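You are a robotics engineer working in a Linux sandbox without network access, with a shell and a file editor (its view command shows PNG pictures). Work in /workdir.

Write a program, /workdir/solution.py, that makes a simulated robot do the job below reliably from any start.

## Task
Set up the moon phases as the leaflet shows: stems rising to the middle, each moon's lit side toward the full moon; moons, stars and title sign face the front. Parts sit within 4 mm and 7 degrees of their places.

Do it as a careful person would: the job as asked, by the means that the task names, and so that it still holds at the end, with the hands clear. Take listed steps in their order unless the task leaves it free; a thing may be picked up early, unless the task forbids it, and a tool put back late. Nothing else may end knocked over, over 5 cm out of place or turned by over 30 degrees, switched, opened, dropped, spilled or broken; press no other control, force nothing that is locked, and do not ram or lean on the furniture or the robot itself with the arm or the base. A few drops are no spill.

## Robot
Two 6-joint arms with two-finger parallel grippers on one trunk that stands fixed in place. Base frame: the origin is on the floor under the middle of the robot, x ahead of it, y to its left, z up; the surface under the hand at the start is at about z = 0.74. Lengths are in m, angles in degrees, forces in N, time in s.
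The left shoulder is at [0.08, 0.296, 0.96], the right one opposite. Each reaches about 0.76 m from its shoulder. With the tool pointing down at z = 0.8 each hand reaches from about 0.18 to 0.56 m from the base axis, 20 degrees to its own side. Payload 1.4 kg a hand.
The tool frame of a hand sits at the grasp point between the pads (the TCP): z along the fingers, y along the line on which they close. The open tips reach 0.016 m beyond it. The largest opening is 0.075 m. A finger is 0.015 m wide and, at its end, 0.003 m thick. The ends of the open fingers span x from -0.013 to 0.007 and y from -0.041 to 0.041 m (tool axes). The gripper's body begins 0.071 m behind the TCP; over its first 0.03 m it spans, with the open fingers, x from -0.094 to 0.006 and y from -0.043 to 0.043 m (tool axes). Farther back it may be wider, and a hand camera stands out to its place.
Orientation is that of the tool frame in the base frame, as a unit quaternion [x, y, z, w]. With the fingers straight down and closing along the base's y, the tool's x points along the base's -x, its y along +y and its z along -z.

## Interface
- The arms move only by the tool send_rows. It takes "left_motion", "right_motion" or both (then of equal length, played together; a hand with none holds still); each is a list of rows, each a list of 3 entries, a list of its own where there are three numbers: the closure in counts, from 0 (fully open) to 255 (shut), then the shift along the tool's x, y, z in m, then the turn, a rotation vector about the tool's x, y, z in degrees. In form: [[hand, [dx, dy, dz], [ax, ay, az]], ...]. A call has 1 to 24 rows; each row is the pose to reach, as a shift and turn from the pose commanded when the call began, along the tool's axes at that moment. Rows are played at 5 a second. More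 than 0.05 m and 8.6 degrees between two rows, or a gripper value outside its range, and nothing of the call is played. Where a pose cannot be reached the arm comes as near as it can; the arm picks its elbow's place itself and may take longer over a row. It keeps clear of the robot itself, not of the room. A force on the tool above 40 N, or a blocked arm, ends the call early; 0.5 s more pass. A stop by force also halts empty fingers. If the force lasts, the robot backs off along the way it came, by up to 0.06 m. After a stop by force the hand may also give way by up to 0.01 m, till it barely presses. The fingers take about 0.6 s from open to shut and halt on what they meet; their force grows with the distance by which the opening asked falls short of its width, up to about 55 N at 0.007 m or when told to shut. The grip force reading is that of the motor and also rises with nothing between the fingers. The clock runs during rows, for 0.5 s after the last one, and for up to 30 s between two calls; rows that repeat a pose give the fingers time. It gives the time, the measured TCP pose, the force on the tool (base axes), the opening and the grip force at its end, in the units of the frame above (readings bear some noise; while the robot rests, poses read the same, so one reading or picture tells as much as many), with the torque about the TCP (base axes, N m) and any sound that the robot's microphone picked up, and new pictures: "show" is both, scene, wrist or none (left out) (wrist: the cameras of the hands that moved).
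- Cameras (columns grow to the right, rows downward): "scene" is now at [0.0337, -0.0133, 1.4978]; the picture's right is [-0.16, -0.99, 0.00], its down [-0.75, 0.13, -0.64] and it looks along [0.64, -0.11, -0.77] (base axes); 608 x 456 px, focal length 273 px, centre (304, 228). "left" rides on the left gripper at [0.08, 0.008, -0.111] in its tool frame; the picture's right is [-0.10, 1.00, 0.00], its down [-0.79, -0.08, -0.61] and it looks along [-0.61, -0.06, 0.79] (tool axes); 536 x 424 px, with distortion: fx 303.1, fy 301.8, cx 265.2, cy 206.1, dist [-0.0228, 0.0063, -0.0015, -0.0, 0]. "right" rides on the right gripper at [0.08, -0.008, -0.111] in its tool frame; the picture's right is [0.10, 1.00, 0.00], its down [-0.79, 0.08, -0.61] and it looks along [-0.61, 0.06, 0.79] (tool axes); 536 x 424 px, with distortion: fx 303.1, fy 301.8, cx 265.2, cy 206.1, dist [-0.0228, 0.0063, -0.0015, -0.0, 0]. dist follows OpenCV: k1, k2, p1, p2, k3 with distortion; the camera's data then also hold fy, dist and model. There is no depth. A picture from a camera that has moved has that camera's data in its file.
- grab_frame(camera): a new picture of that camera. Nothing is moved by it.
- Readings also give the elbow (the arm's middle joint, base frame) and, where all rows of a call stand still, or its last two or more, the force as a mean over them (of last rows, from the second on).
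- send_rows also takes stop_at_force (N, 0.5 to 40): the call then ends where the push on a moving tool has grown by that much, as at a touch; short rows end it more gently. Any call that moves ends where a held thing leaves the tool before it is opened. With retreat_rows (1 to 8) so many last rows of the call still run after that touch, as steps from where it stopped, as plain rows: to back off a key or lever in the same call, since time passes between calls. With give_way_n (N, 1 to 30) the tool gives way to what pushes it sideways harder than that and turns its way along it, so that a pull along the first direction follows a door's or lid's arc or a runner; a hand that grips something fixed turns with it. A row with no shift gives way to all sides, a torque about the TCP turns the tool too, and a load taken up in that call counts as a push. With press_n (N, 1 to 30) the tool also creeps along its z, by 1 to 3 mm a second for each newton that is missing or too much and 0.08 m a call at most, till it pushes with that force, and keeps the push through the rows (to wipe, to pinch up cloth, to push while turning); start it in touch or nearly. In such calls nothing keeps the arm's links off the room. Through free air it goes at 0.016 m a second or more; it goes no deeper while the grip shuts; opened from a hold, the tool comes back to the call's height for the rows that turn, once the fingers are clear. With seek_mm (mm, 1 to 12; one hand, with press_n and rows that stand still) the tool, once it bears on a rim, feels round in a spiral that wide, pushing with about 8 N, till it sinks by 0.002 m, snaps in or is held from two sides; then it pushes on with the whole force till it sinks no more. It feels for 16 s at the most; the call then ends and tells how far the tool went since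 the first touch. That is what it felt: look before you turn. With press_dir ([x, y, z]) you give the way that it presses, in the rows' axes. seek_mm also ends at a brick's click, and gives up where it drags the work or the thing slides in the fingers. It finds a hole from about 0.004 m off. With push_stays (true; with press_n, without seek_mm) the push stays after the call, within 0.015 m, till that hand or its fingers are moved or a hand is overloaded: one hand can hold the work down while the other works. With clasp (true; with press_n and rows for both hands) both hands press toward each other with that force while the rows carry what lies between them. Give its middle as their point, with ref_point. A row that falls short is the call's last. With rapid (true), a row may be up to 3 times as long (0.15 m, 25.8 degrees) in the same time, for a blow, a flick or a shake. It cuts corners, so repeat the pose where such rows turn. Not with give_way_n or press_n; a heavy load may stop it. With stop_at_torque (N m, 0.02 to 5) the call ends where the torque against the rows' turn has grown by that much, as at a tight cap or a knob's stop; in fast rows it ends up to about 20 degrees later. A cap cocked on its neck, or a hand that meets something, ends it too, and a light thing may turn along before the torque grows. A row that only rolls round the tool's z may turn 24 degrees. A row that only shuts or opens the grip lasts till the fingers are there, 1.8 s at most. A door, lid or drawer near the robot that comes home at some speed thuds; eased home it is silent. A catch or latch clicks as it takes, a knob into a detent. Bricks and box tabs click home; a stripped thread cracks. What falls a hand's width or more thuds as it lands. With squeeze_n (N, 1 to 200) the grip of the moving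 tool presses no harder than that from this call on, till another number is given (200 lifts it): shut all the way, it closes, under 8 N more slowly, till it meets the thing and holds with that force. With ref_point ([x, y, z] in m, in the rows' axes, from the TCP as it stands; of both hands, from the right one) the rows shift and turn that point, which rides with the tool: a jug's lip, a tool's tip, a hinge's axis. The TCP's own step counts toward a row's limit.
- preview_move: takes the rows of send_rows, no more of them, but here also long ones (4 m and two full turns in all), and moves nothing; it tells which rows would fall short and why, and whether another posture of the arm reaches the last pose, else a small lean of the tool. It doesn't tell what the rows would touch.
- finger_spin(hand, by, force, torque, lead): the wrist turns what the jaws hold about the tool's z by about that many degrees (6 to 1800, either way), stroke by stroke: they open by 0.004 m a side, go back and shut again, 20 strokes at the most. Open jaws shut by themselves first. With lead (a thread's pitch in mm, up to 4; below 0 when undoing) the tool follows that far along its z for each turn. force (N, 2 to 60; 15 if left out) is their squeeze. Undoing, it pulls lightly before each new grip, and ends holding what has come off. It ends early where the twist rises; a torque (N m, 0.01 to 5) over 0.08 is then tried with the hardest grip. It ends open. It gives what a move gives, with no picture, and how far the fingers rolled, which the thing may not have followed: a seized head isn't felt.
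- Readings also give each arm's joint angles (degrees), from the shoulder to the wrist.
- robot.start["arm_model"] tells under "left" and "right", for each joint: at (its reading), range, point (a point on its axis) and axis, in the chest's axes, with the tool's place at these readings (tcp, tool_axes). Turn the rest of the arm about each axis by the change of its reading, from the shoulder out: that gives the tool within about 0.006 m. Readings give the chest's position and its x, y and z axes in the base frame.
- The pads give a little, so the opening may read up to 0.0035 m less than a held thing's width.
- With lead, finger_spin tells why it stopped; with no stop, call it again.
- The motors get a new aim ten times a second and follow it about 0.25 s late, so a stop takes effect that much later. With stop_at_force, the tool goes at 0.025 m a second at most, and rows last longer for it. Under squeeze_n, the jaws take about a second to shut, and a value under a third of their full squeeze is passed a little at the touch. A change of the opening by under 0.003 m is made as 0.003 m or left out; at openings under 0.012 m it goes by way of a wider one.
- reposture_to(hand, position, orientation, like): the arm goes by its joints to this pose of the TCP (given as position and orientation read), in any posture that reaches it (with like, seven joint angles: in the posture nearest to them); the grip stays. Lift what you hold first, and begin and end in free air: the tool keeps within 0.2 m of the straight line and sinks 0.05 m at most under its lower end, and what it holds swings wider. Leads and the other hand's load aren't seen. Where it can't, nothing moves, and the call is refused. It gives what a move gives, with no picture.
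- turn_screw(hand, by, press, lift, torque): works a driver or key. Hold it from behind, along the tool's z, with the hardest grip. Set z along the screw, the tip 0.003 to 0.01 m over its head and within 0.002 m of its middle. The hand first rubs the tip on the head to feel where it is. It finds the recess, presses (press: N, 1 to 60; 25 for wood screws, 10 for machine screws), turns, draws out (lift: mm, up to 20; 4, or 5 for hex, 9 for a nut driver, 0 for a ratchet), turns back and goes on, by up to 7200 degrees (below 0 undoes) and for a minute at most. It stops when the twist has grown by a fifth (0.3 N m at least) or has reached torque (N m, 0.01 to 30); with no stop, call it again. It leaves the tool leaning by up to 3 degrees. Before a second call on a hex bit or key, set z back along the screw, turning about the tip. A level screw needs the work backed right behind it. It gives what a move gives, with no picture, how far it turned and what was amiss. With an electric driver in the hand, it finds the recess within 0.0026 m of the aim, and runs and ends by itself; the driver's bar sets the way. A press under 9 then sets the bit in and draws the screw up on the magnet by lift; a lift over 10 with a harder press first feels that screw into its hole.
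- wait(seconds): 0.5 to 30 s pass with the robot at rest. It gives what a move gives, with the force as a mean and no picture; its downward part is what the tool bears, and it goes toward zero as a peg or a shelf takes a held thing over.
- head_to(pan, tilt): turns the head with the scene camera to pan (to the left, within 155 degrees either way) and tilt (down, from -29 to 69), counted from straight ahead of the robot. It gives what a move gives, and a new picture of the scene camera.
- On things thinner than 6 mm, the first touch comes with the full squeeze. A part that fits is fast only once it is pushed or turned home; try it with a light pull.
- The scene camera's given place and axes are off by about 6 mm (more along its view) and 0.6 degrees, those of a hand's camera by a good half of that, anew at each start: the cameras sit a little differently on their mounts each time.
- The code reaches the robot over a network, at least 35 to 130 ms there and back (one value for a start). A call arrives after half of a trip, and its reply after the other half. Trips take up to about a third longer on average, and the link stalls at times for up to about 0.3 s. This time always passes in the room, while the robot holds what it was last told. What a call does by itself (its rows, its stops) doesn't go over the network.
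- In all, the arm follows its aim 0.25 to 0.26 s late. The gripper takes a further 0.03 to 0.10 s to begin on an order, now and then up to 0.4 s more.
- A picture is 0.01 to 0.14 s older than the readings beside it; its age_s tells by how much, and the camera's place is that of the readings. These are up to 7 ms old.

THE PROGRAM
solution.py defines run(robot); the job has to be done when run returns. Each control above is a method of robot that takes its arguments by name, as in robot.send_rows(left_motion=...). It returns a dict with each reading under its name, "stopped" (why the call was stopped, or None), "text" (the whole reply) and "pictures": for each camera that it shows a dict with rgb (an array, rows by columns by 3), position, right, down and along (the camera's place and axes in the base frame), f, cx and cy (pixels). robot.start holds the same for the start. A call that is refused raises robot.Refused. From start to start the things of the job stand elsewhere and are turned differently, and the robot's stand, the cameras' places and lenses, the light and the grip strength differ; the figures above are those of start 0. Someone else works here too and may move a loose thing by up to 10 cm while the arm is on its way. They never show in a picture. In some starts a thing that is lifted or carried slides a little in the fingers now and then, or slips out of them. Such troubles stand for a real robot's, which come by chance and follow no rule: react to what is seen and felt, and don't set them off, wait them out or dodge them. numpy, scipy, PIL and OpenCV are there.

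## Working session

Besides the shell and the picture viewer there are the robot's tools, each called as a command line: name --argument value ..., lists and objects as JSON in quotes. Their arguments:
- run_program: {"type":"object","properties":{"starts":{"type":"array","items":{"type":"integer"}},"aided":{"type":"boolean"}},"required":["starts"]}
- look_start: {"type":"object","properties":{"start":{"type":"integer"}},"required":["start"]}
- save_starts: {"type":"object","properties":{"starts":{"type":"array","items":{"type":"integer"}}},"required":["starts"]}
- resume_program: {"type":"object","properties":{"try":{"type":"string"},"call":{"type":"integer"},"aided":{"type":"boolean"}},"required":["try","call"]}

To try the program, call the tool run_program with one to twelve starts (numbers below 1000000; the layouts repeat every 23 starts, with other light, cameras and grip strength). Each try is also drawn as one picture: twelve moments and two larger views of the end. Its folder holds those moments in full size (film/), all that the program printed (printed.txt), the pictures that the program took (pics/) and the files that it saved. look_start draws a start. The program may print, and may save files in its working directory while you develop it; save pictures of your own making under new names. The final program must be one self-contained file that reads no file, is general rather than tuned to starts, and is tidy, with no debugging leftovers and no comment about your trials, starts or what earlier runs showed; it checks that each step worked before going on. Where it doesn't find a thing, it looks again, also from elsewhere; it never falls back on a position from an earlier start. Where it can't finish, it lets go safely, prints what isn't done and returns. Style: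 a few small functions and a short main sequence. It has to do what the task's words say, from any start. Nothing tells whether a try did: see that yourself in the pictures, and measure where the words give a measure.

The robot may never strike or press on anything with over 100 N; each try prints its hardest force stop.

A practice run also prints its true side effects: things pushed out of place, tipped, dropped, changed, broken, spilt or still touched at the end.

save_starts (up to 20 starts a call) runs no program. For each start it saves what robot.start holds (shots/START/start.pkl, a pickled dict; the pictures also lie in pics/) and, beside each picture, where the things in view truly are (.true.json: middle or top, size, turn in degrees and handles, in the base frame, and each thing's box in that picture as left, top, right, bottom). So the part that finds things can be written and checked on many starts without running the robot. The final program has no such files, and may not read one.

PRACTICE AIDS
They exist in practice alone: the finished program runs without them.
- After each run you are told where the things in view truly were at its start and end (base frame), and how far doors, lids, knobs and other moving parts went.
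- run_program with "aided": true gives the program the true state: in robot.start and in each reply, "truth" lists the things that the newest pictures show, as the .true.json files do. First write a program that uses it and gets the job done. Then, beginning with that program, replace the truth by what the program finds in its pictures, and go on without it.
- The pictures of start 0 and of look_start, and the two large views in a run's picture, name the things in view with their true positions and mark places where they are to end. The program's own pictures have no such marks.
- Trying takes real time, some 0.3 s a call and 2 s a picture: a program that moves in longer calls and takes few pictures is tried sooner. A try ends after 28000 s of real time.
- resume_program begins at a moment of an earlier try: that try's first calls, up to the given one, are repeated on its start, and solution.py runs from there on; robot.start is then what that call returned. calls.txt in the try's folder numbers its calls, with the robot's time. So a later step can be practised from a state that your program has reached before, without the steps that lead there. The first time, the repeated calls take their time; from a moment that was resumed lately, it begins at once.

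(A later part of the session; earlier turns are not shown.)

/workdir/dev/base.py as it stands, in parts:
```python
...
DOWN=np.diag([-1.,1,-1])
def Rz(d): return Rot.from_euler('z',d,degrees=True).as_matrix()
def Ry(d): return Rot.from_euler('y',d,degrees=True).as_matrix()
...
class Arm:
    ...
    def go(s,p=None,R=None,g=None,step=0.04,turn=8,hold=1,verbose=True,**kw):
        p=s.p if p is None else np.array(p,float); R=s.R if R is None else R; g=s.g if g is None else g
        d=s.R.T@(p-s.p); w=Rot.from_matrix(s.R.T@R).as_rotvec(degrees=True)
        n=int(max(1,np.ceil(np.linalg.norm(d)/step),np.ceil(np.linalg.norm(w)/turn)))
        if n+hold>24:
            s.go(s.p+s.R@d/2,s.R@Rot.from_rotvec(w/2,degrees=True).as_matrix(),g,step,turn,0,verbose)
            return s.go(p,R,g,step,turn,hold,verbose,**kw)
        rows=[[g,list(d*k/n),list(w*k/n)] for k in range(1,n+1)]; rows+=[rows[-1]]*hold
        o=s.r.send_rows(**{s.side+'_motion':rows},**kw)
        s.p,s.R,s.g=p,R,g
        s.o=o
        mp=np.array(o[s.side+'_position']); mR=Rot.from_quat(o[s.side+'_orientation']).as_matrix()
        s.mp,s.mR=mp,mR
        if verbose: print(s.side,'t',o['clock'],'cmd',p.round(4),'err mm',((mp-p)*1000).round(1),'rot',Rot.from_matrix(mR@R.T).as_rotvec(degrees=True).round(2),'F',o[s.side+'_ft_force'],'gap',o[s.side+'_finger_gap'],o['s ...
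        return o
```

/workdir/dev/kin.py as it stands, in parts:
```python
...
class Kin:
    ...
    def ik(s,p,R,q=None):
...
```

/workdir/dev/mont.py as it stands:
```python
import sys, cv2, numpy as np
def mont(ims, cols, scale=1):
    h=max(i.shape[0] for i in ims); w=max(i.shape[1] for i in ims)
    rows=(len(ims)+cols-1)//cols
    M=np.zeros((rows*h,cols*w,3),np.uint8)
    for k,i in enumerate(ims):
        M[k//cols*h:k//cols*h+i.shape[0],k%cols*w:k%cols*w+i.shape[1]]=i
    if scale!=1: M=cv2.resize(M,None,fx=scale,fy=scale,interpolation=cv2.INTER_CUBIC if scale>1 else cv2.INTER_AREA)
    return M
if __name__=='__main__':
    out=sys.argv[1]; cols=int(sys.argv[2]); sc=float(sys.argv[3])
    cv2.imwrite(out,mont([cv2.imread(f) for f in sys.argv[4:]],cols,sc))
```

```bash
cd /workdir; python3 - <<'E'
s=open('dev/base.py').read()
s=s.replace("        s.mp,s.mR=mp,mR\n","        s.mp,s.mR=mp,mR\n        if o['stopped'] or 'out of reach' in o['text']:\n            print([l for l in o['text'].split('\\n') if 'reach' in l or 'stop' in l]); s.p,s.R=mp,mR\n")
s+='''
def T(yaw,tilt): return Rz(yaw)@DOWN@Ry(-tilt)
'''
open('dev/base.py','w').write(s)
E
cat dev/base.py > solution.py; cat >> solution.py <<'E'
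def run(robot):
    L=Arm(robot,'left'); R=Arm(robot,'right')
    R.go([0.40,-0.15,0.97],T(20,20))
    R.go([0.58,-0.08,0.95],T(15,40),show='wrist')
    R.go([0.58,-0.08,0.88],T(10,40),show='wrist')
    R.go([0.58,0.0,0.88],T(10,45),show='wrist')
    R.go([0.58,0.0,0.97],T(10,50),show='wrist')
    R.go([0.50,-0.06,0.86],T(0,15),show='wrist')
    R.go([0.50,-0.06,0.795],T(0,15),show='wrist')
    R.go([0.36,-0.05,0.86],T(20,0),show='wrist')
    R.go([0.33,-0.06,0.80],T(32,0),show='wrist')
    R.go([0.36,-0.05,0.92],T(0,0))
    R.go([0.42,-0.34,0.92],T(0,0),show='wrist')
    R.go([0.37,-0.36,0.87],T(15,0),show='wrist')
    R.go([0.377,-0.344,0.82],T(15,20),show='wrist')
    R.go([0.36,-0.3,0.93],T(0,0))
    R.go([0.36,-0.05,0.87],T(0,0))
    L.go([0.36,0.2,0.97],T(0,0))
    L.go([0.36,0.1,0.93],T(-90,50),show='both')
    R.go(g=255,hold=4)
    robot.grab_frame(camera='left')
    R.go(R=T(90,0),g=0,hold=4)
    robot.grab_frame(camera='left')
    R.go(R=T(-90,0),hold=4)
    robot.grab_frame(camera='left')
    R.go([0.36,-0.3,0.93],T(0,0))
    L.go([0.36,0.1,0.9],T(-110,30),show='both')
E
```

```text
(no output)
```

run_program --starts '[1]' --aided true

```text
start 1: the program ran to its end; ended at 44 s after 26 calls; force stops 0; side effects: none; picture: runs/005_start1/film.png
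truly, at the start (base frame, m): slate stand middle [0.524, 0.004, 0.753], turned -106.0 degrees; shortest stem middle [0.377, -0.344, 0.769], turned 106.0 degrees; crescent moon middle [0.504, 0.308, 0.783], turned -81.0 degrees; short stem middle [0.424, -0.273, 0.78], turned 106.0 degrees; half moon middle [0.614, 0.382, 0.783], turned 99.0 degrees; tall stem middle [0.517, -0.361, 0.791], turned 106.0 degrees; gibbous moon middle [0.434, 0.368, 0.783], turned -81.0 degrees; tallest stem middle [0.502, -0.308, 0.802], turned 106.0 degrees; full moon middle [0.552, 0.387, 0.783], turned -81.0 degrees; tall stem middle [0.455, -0.379, 0.791], turned 106.0 degrees; gibbous moon middle [0.565, 0.308, 0.783], turned 99.0 degrees; short stem middle [0.486, -0.255, 0.78], turned 106.0 degrees; half moon middle [0.447, 0.289, 0.783], turned 99.0 degrees; shortest stem middle [0.361, -0.292, 0.769], turned 106.0 degrees; crescent moon middle [0.491, 0.387, 0.783], turned -81.0 degrees; star pin middle [0.392, -0.397, 0.772], turned -74.0 degrees
truly, at the end (base frame, m): slate stand middle [0.524, 0.004, 0.753], turned -106.0 degrees; shortest stem middle [0.377, -0.344, 0.769], turned 106.0 degrees; crescent moon middle [0.504, 0.308, 0.783], turned -81.0 degrees; short stem middle [0.424, -0.273, 0.78], turned 106.0 degrees; tall stem middle [0.517, -0.361, 0.791], turned 106.0 degrees; gibbous moon middle [0.434, 0.368, 0.783], turned -81.0 degrees; tallest stem middle [0.502, -0.308, 0.802], turned 106.0 degrees; full moon middle [0.552, 0.387, 0.783], turned -81.0 degrees; tall stem middle [0.455, -0.379, 0.791], turned 106.0 degrees; gibbous moon middle [0.565, 0.308, 0.783], turned 99.0 degrees; short stem middle [0.486, -0.255, 0.78], turned 106.0 degrees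; half moon middle [0.447, 0.289, 0.783], turned 99.0 degrees; shortest stem middle [0.361, -0.292, 0.769], turned 106.0 degrees; crescent moon middle [0.491, 0.387, 0.783], turned -81.0 degrees; star pin middle [0.392, -0.397, 0.772], turned -74.0 degrees; star pin middle [0.439, -0.326, 0.772], turned -74.0 degrees
3, -0.1, -0.5] gap 0.0751 None
right t 9.7 cmd [ 0.5  -0.06  0.86] err mm [0.7 0.  3.1] rot [ 0.04 -0.63  0.58] F [4.2, 2.4, 2.1] gap 0.0751 None
right t 10.8 cmd [ 0.5   -0.06   0.795] err mm [1.6 0.  3.1] rot [ 0.07 -0.63  0.36] F [2.1, 1.6, 0.2] gap 0.0751 None
right t 12.4 cmd [ 0.36 -0.05  0.86] err mm [ 0.7 -1.4 -3.3] rot [-0.36  0.05 -0.08] F [-5.0, -3.2, -0.5] gap 0.0751 None
right t 13.5 cmd [ 0.33 -0.06  0.8 ] err mm [ 0.5 -1.4 -2.6] rot [-0.17  0.19 -0.42] F [1.9, 0.8, -0.7] gap 0.0751 None
right t 15.1 cmd [ 0.36 -0.05  0.92] err mm [ 0.4 -0.2  0.3] rot [-0.11  0.    0.46] F [-6.6, -4.2, -2.0] gap 0.0751 None
right t 17.4 cmd [ 0.42 -0.34  0.92] err mm [-1.2 -2.1  1.5] rot [-0.69 -0.11 -0.11] F [-2.5, 1.1, -0.4] gap 0.0751 None
right t 18.6 cmd [ 0.37 -0.36  0.87] err mm [ 1.2 -1.   0.4] rot [-0.61  0.27  0.06] F [2.7, 0.9, 0.2] gap 0.0751 None
right t 19.9 cmd [ 0.377 -0.344  0.82 ] err mm [-0.1 -0.7 -1.6] rot [-0.12  0.24  0.03] F [4.5, 0.0, -0.6] gap 0.0751 None
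right t 21.5 cmd [ 0.36 -0.3   0.93] err mm [-1.6 -1.1 -0.8] rot [ 0.23 -0.23  0.23] F [-3.2, -0.5, -1.1] gap 0.0751 None
right t 23.6 cmd [ 0.36 -0.05  0.87] err mm [-2.1  0.5  1.3] rot [ 0.57 -0.11  0.34] F [-2.5, -2.0, -0.3] gap 0.0751 None
left t 26.1 cmd [0.36 0.2  0.97] err mm [-2.   1.1  1.1] rot [ 0.    0.34 -0.23] F [-2.2, 0.4, -1.4] gap 0.0751 None
left t 29.5 cmd [0.36 0.1  0.93] err mm [-0.2 -0.1  2.1] rot [ 0.17 -0.41  0.28] F [0.2, 0.2, 1.2] gap 0.0751 None
right t 31.5 cmd [ 0.36 -0.05  0.87] err mm [-1.9  0.   1.5] rot [ 0.11 -0.23  0.11] F [-2.2, -1.7, -0.7] gap 0.0 None
['right hand out of reach, approached as far as the arm can: row 11 (row 11: the arm would meet the other arm; short by 0.0 m and 5.0 degrees)']
right t 34.3 cmd [ 0.36 -0.05  0.87] err mm [ 0.5 -0.7 -2.3] rot [ -0.16   0.16 -13.32] F [-0.4, -1.0, -0.4] gap 0.0751 None
right t 37.1 cmd [ 0.3605 -0.0507  0.8677] err mm [-0.7  1.7  0.8] rot [-0.   -0.04  1.16] F [7.8, 3.8, 0.1] gap 0.0751 None
['right hand out of reach, approached as far as the arm can: row 11 (row 11: joint 6 at its end (1 is at the shoulder); short by 0.001 m and 6.0 degrees)']
right t 39.8 cmd [ 0.3605 -0.0507  0.8677] err mm [ 0.3 -1.2  0. ] rot [-0.    0.32  6.49] F [1.8, 0.7, -0.4] gap 0.0751 None
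right t 42.8 cmd [ 0.36 -0.3   0.93] err mm [-1.3  0.5 -1. ] rot [ 0.11 -0.23 -0.57] F [0.5, 0.6, -0.6] gap 0.0751 None
left t 44.4 cmd [0.36 0.1  0.9 ] err mm [-0.8  0.4  0.9] rot [-0.2   0.04  0.19] F [-0.2, 0.4, 0.2] gap 0.0751 None
```

```bash
cd /workdir; ls runs/005_start1/pics/*.png | xargs -n1 basename | tr '\n' ' '; cat > dev/vw.py <<'E'
import cv2,sys
sys.path.insert(0,'/workdir/dev')
from mont import mont
d=sys.argv[1]; cols=int(sys.argv[2]); sc=float(sys.argv[3])
ims=[]
for n in sys.argv[4:]:
    i=cv2.imread(f'{d}/pics/{n}.png')
    if 'scene' not in n: i=cv2.rotate(i,cv2.ROTATE_180)
    cv2.putText(i,n,(3,12),0,0.4,(0,255,255),1)
    ims.append(i)
cv2.imwrite('/workdir/v/a.png',mont(ims,cols,sc))
E
python3 dev/vw.py runs/005_start1 2 1.8 002_right 003_right 004_right 005_right
```

```text
000_left.png 000_right.png 000_scene.png 002_right.png 003_right.png 005_right.png 006_right.png 007_right.png 008_right.png 010_right.png 011_right.png 013_right.png 015_right.png 016_right.png 021_left.png 021_scene.png 023_left.png 025_left.png 029_left.png 032_left.png 032_scene.png [ WARN:0@0.031] global loadsave.cpp:275 findDecoder imread_('runs/005_start1/pics/004_right.png'): can't open/read file: check file path/integrity
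Traceback (most recent call last):
  File "/workdir/dev/vw.py", line 11, in <module>
    cv2.imwrite('/workdir/v/a.png',mont(ims,cols,sc))
                                   ~~~~^^^^^^^^^^^^^
  File "/workdir/dev/mont.py", line 3, in mont
    h=max(i.shape[0] for i in ims); w=max(i.shape[1] for i in ims)
  File "/workdir/dev/mont.py", line 3, in <genexpr>
    h=max(i.shape[0] for i in ims); w=max(i.shape[1] for i in ims)
          ^^^^^^^
AttributeError: 'NoneType' object has no attribute 'shape'
```

View /workdir/v/a.png

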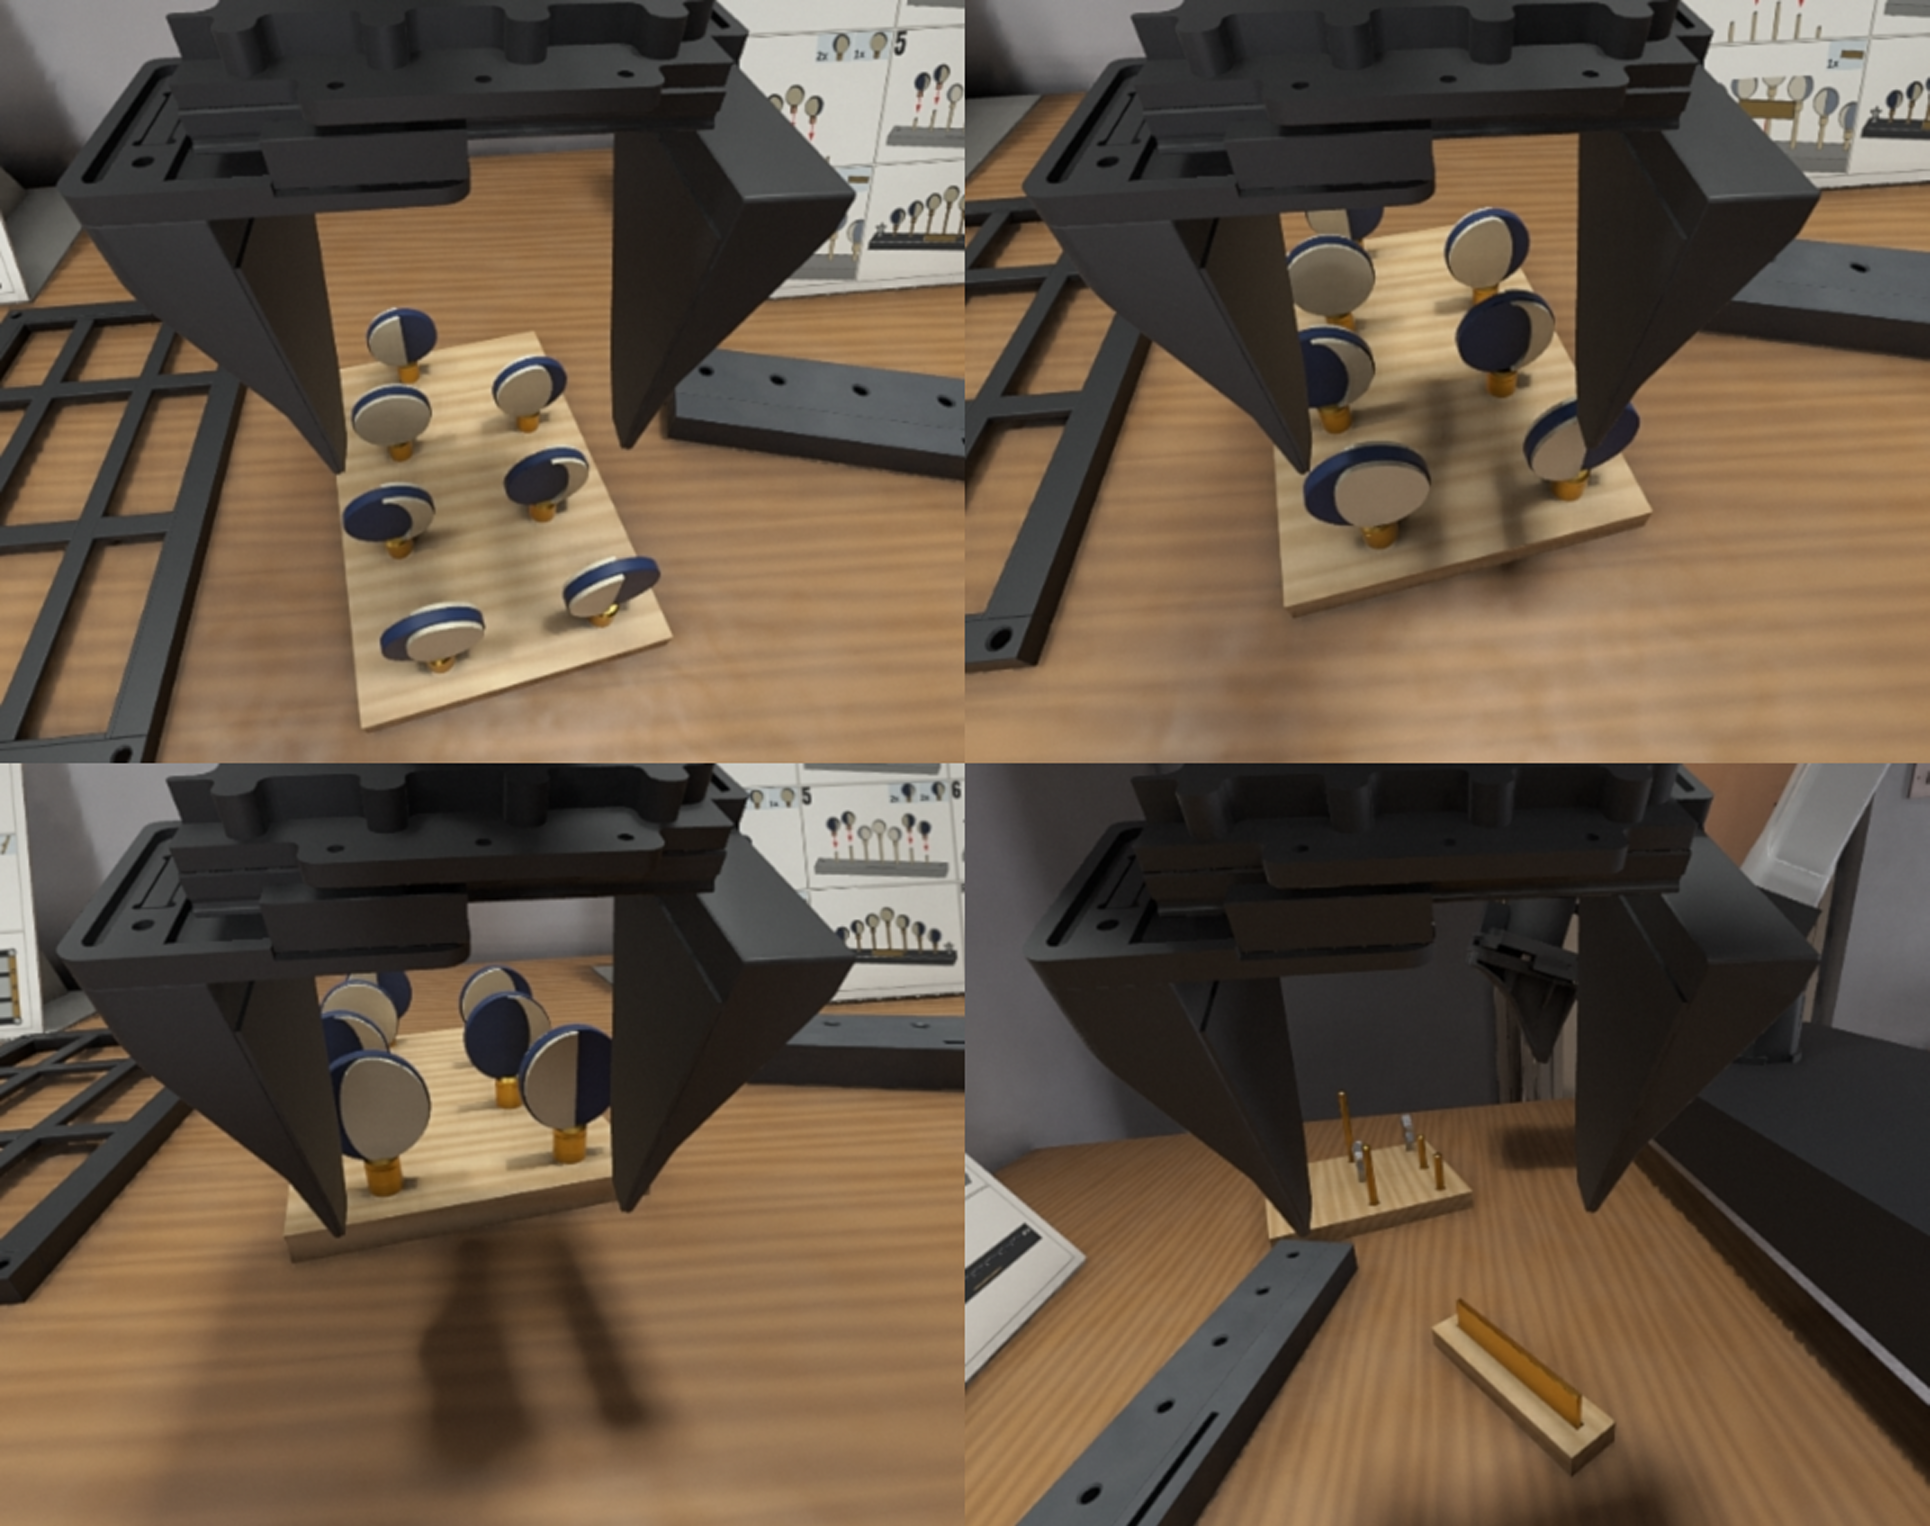

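```bash
cd /workdir; python3 dev/vw.py runs/005_start1 2 1.7 002_right 003_right 005_right 006_right
```

```text
(no output)
```

View /workdir/v/a.png

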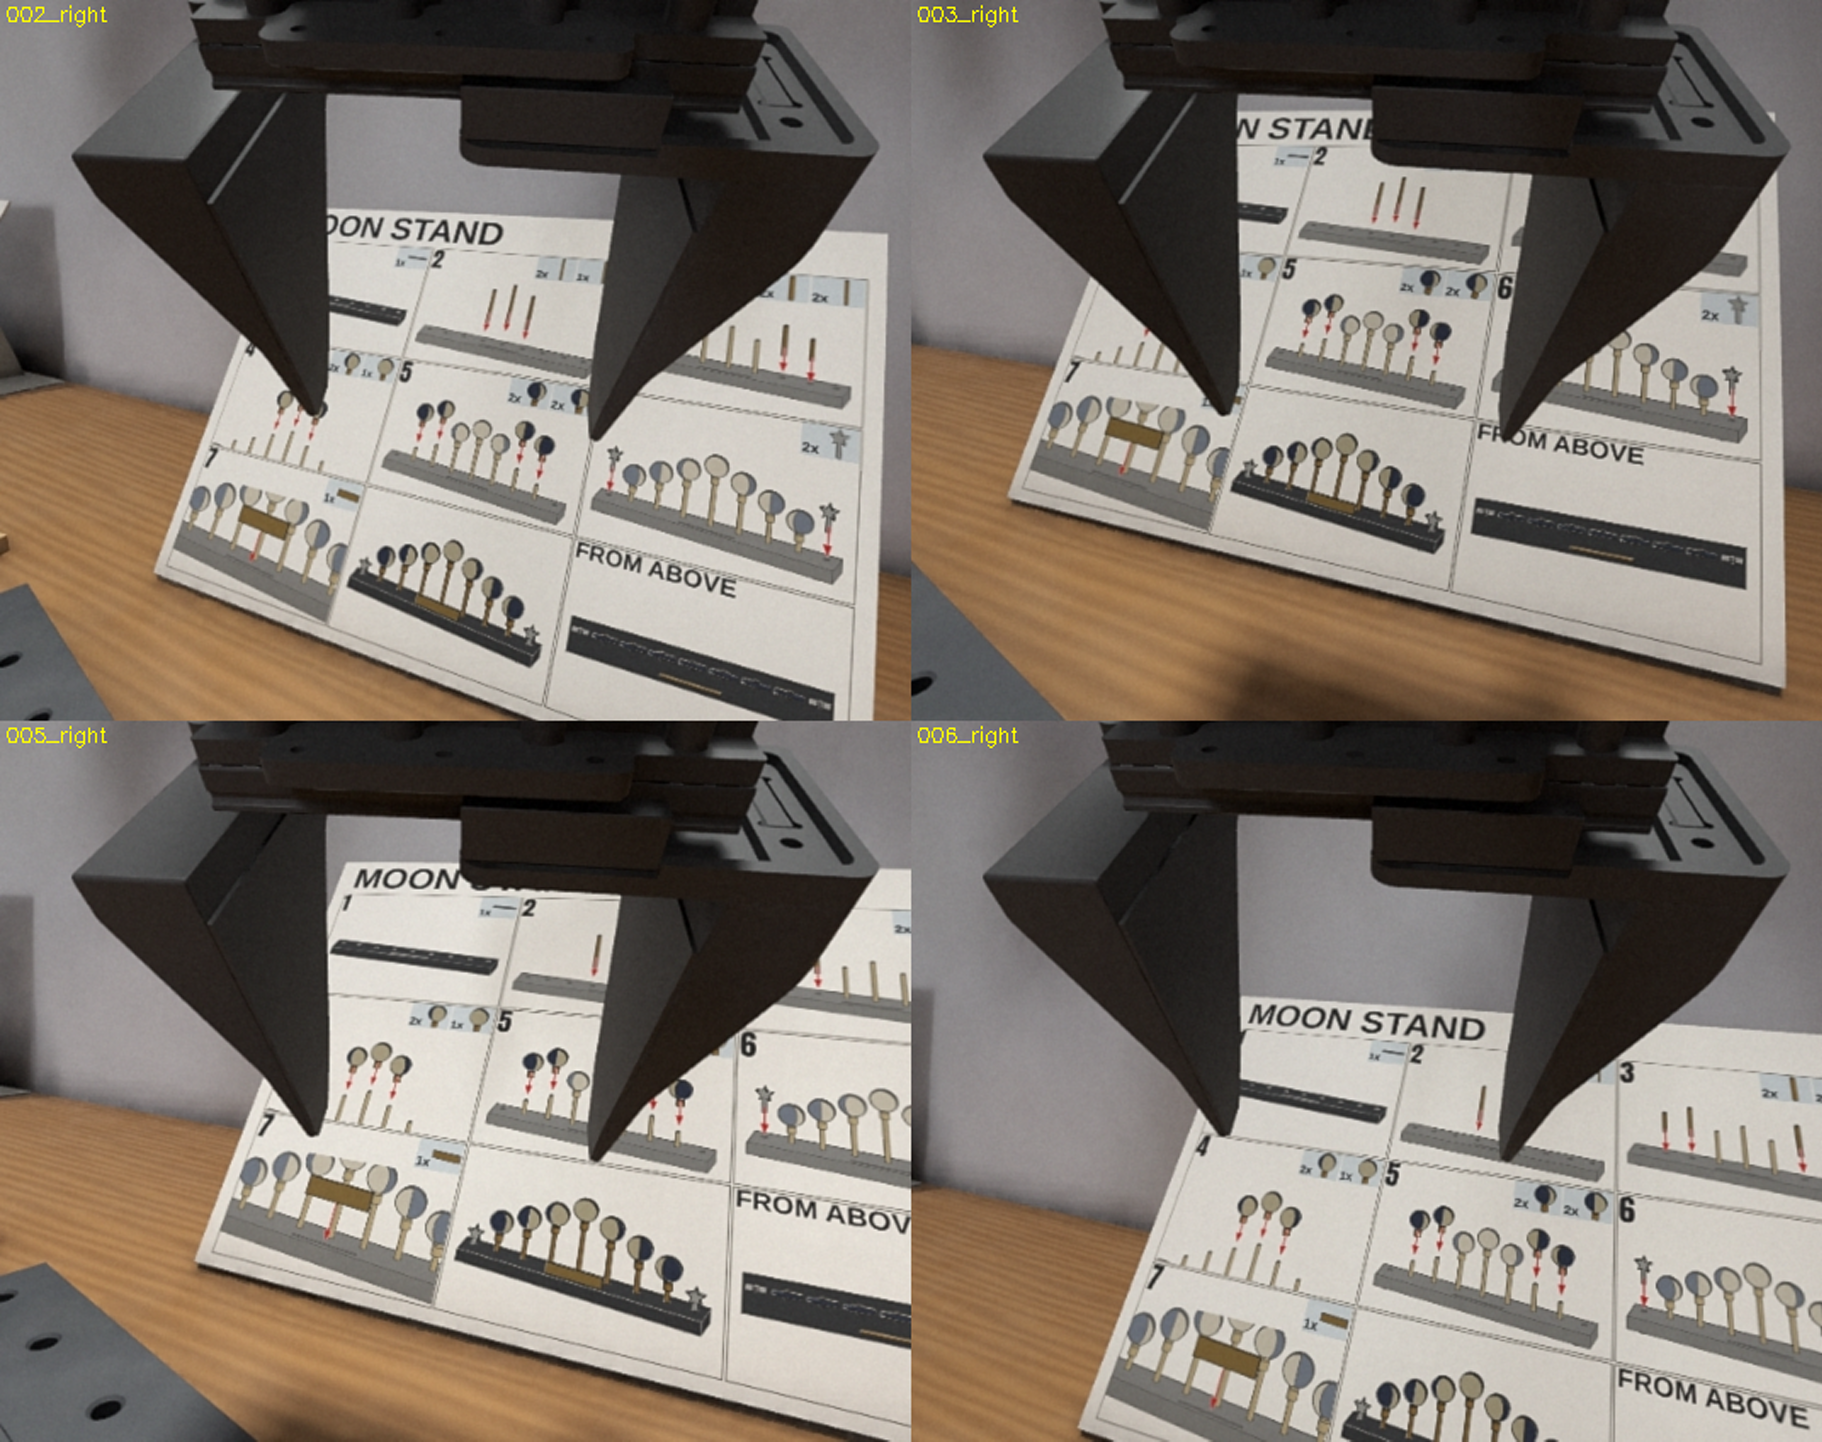

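```bash
cd /workdir; python3 dev/vw.py runs/005_start1 3 1.25 007_right 008_right 010_right 011_right 013_right 015_right 016_right 021_left 023_left; cp v/a.png v/b.png;  python3 dev/vw.py runs/005_start1 2 1.4 025_left 029_left 032_left 021_scene
```

```text
(no output)
```

View /workdir/v/b.png

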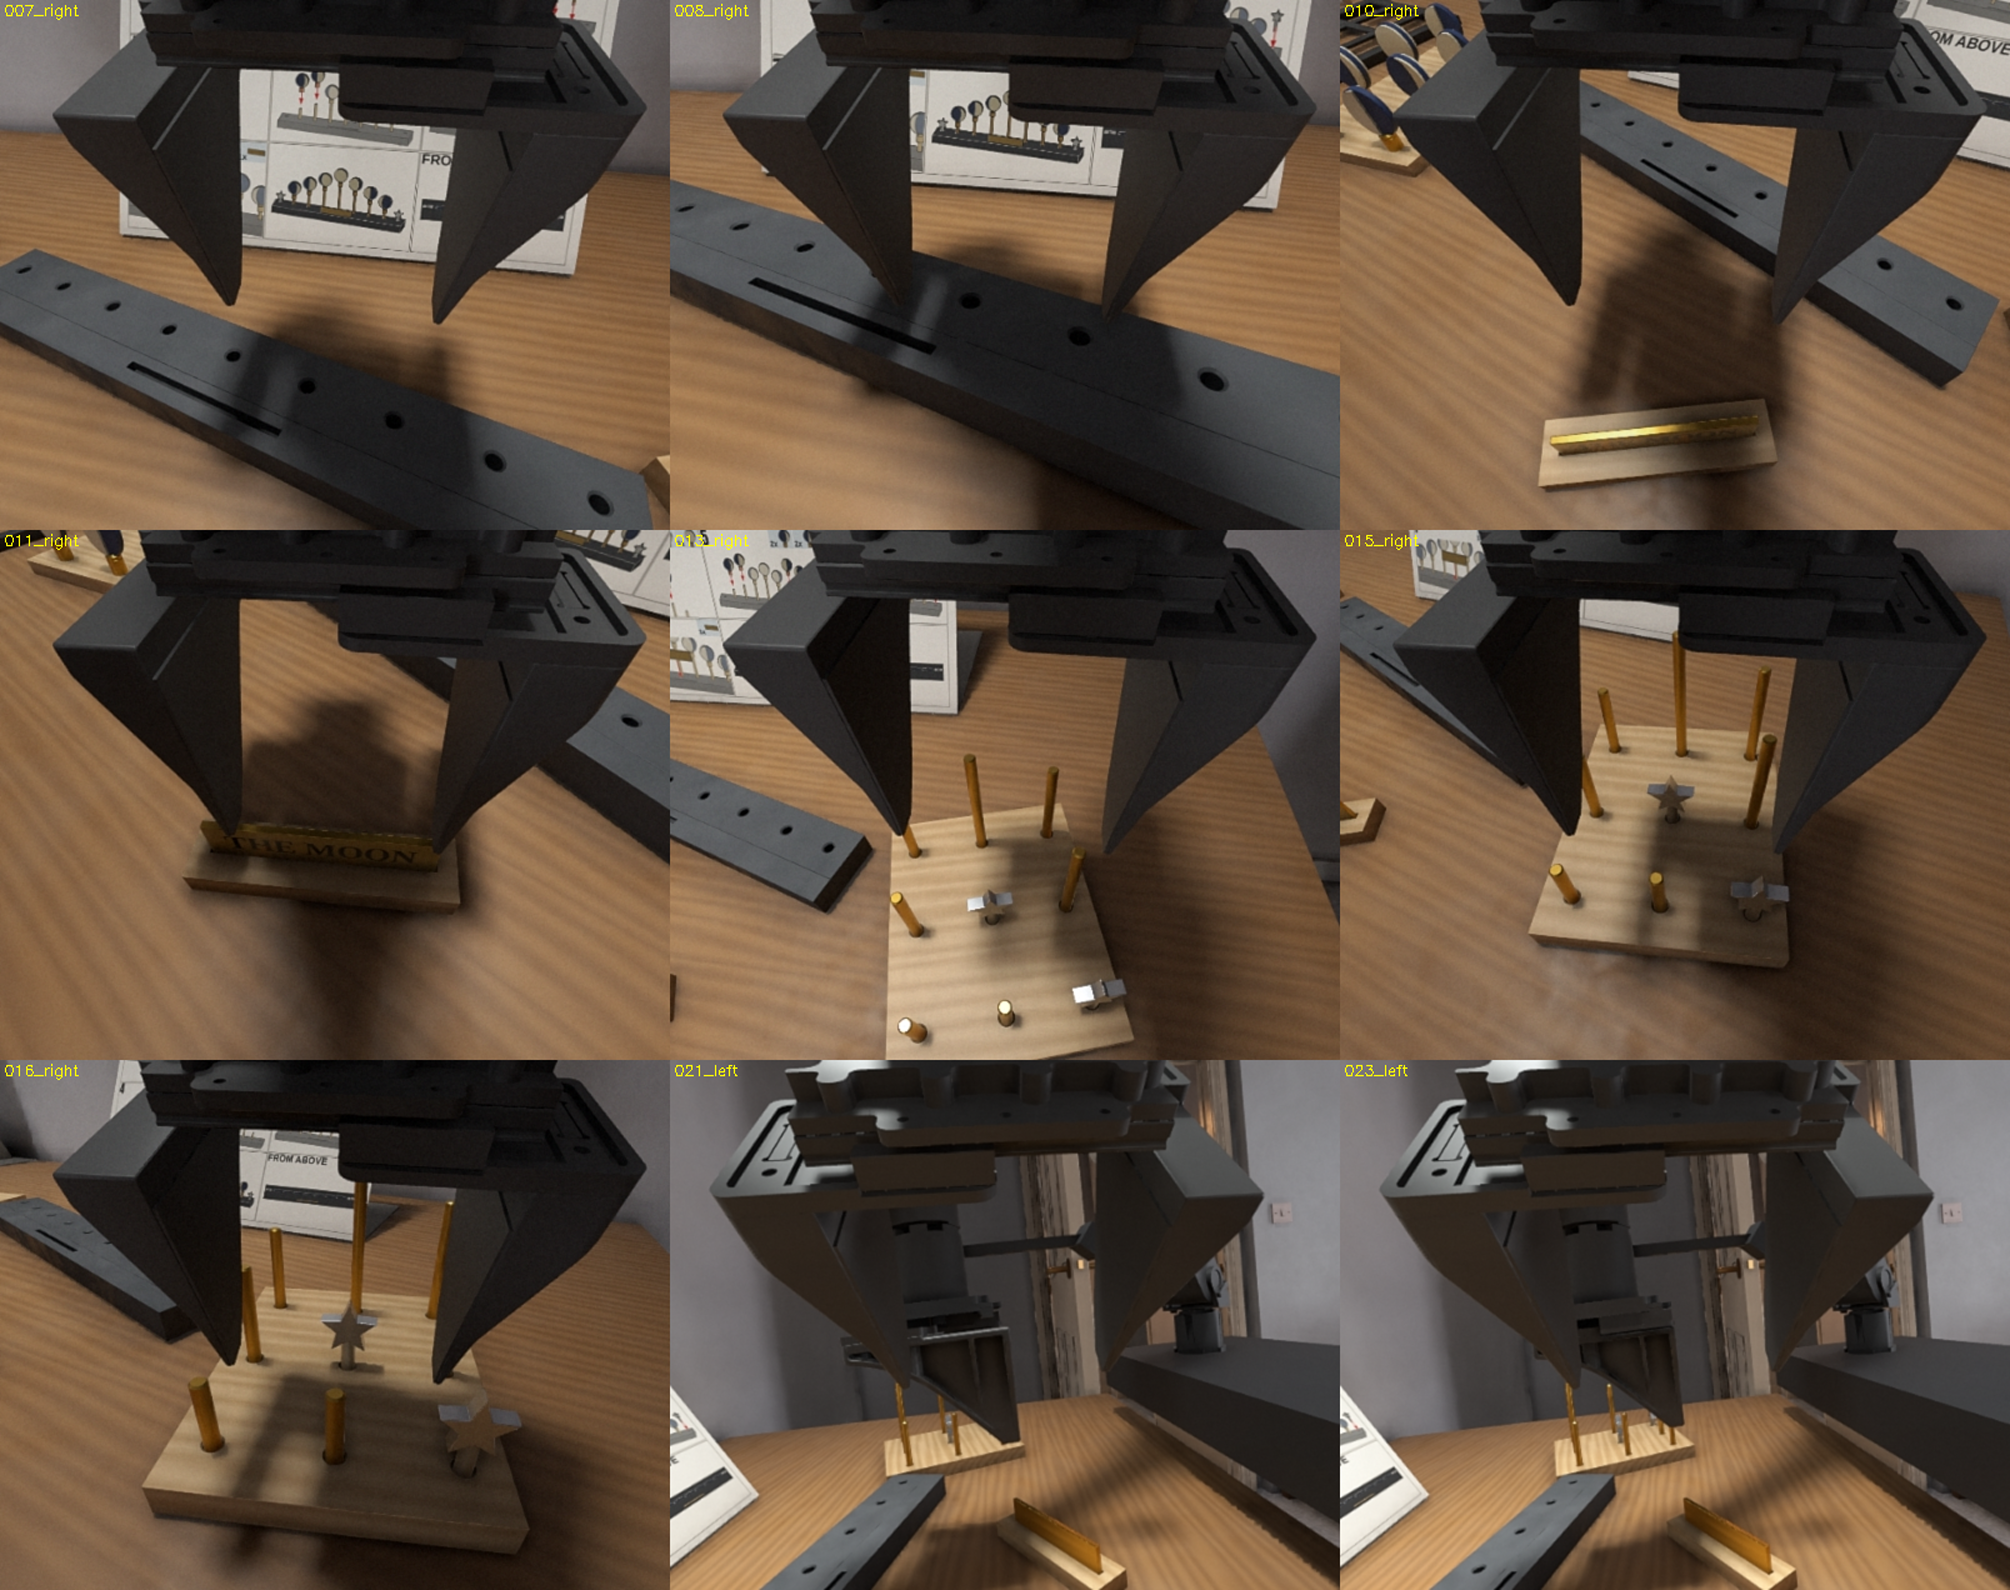

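View /workdir/v/a.png

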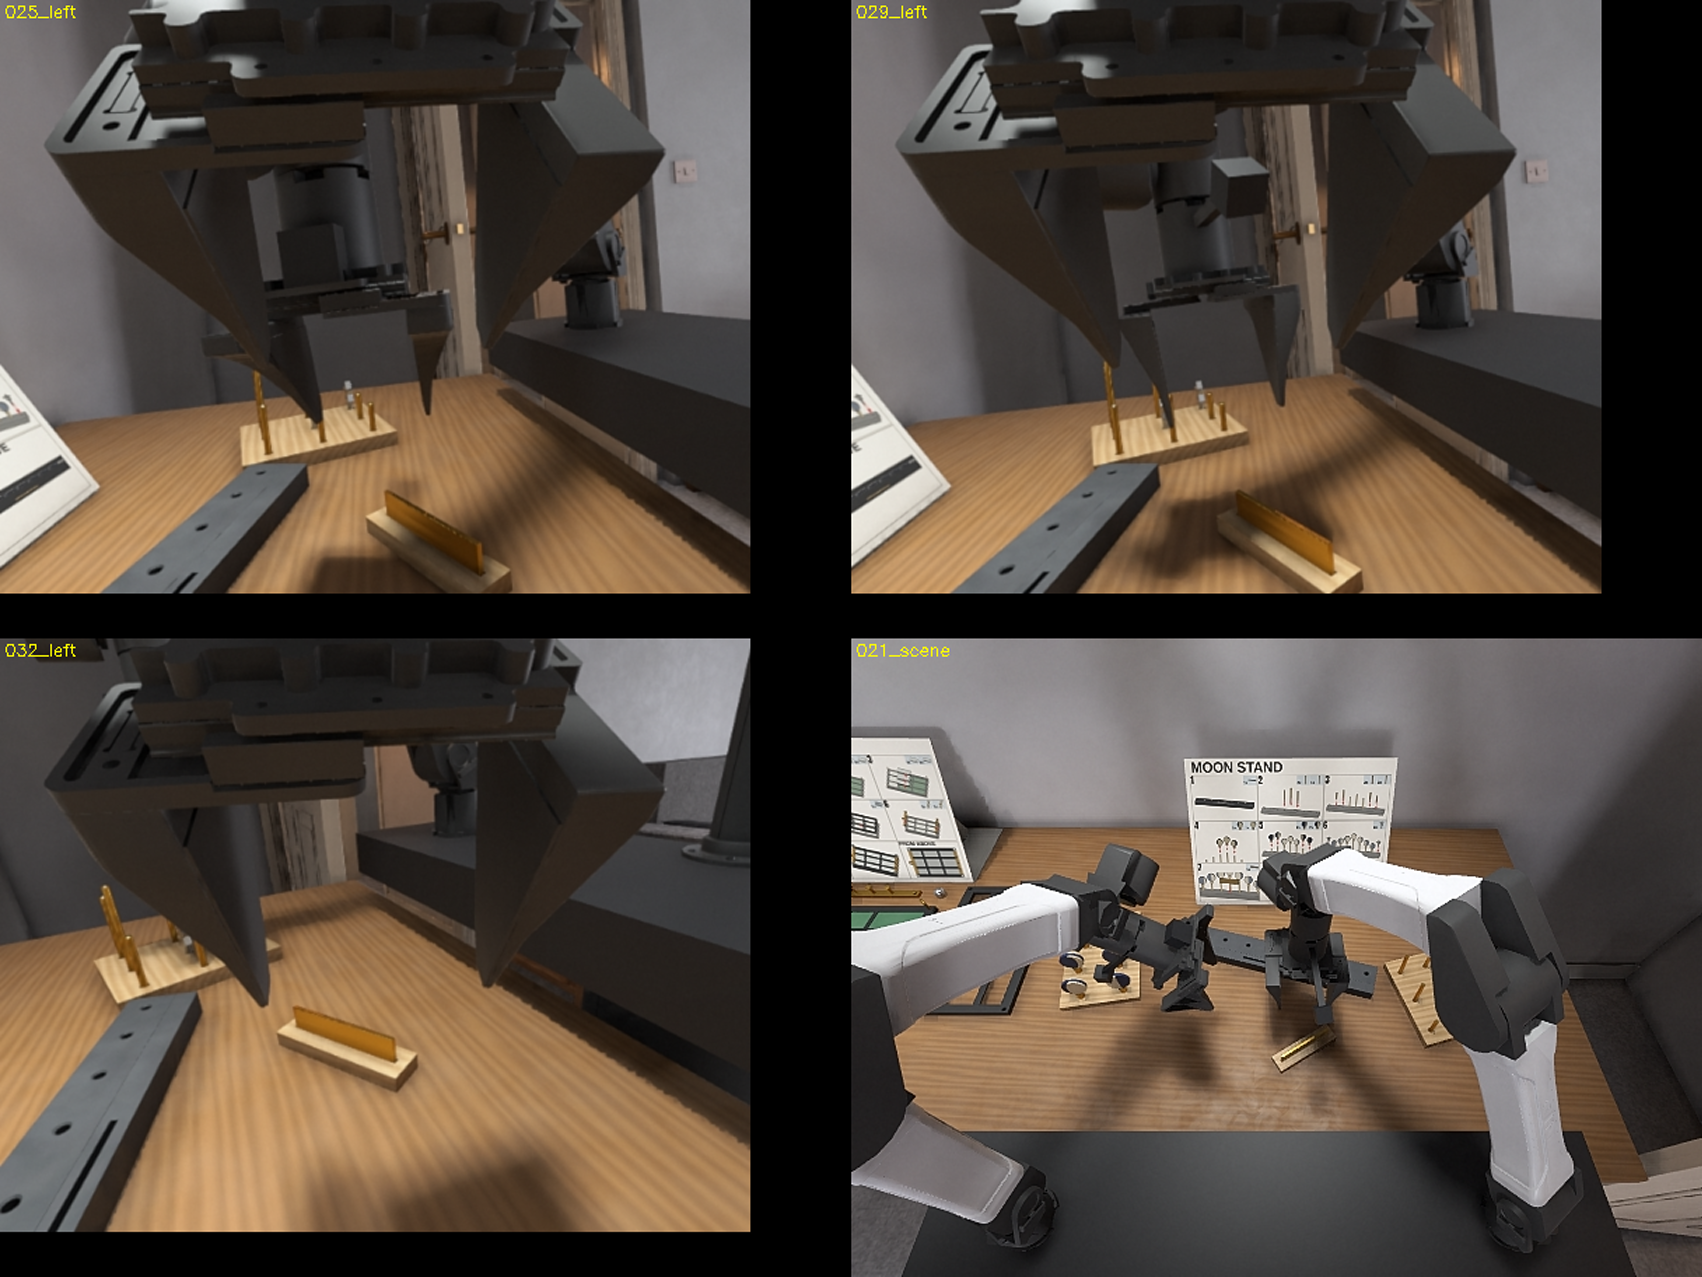

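```bash
cd /workdir; cat dev/base.py > solution.py; sed -n '4,$p' dev/kin.py >> solution.py; cat >> solution.py <<'E'
def run(robot):
    log=[]
    def snap(a,tag,**kw):
        o=a.go(verbose=False,show='wrist',**kw); log.append((tag,a.side,o))
    rng=np.random.default_rng(1)
    tr={}
    for t in robot.start['truth']: tr.setdefault(t['name'],[]).append(t)
    st=tr['slate stand'][0]; c=np.array(st['centre']); ax=Rz(st['yaw'])[:,0]
    for side,sg in (('left',1),('right',-1)):
        a=Arm(robot,side); K=Kin(robot.start,side)
        a.go([0.33,0.15*sg,0.93],T(0,0),verbose=False)
        for g in (0,85,170,255): snap(a,'gap',g=g,hold=3)
        a.go(g=0,verbose=False)
        names=[n for n in tr if ('moon' if sg>0 else 'stem') in n]
        tc=np.mean([t['centre'] for n in names for t in tr[n]],0)
        for tag,n in (('stand',12),('tray',8)):
            k=0
            while k<n:
                if tag=='stand': p=c+ax*rng.uniform(-.19,.19)+rng.normal(0,0.01,3); p[2]=rng.uniform(0.81,0.9)
                else: p=tc+rng.normal(0,0.04,3); p[2]=rng.uniform(0.845,0.88)+(0.05 if sg<0 else 0)
                az=np.degrees(np.arctan2(p[1]-0.3*sg,p[0]-0.06))
                R=T(az+rng.uniform(-50,50),rng.uniform(0,35))
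                if not (K.ik(p,R)[1] and K.ik(p+[0,0,0.03],R)[1]): continue
                if tag=='tray' and k==0: a.go([0.35,0.2*sg,0.94],T(0,10),verbose=False)
                if tag=='stand' and (abs(p[1])>0.13 or p[2]<0.85): p[2]=max(p[2],0.85 if abs(p[1])>0.13 else 0.81)
                snap(a,tag,p=p,R=R); k+=1
        a.go([0.3,0.4*sg,0.96],T(0,0),verbose=False)
    log.append(('start','',robot.start))
    pickle.dump(log,open('log.pkl','wb'))
    a=Arm(robot,'right'); a.p=np.array([0.3,-0.4,0.96]); a.R=T(0,0)
    if st['yaw']==-90:
        R=T(90,0); a.go([0.4,-0.1,0.9],T(45,0)); a.go([c[0],c[1],0.82],R,show='wrist')
        a.go([c[0],c[1],0.762],R,show='wrist',step=0.02)
        print(a.go(g=255,hold=4,show='wrist')['text'])
        print(robot.wait(seconds=1)['text'])
        print(a.go([c[0],c[1],0.82],R,show='both',step=0.02,hold=4)['text'])
        a.go([c[0]-0.0,c[1],0.90],R,show='both',step=0.02,hold=4)
        a.go([0.27,0,0.90],R,show='both',step=0.02,hold=4)
        a.go([0.27,0,0.765],R,show='both',step=0.01,hold=4)
        a.go(g=0,hold=4)
        a.go([0.3,0,0.9],R,show='both')
E
```

```text
(no output)
```

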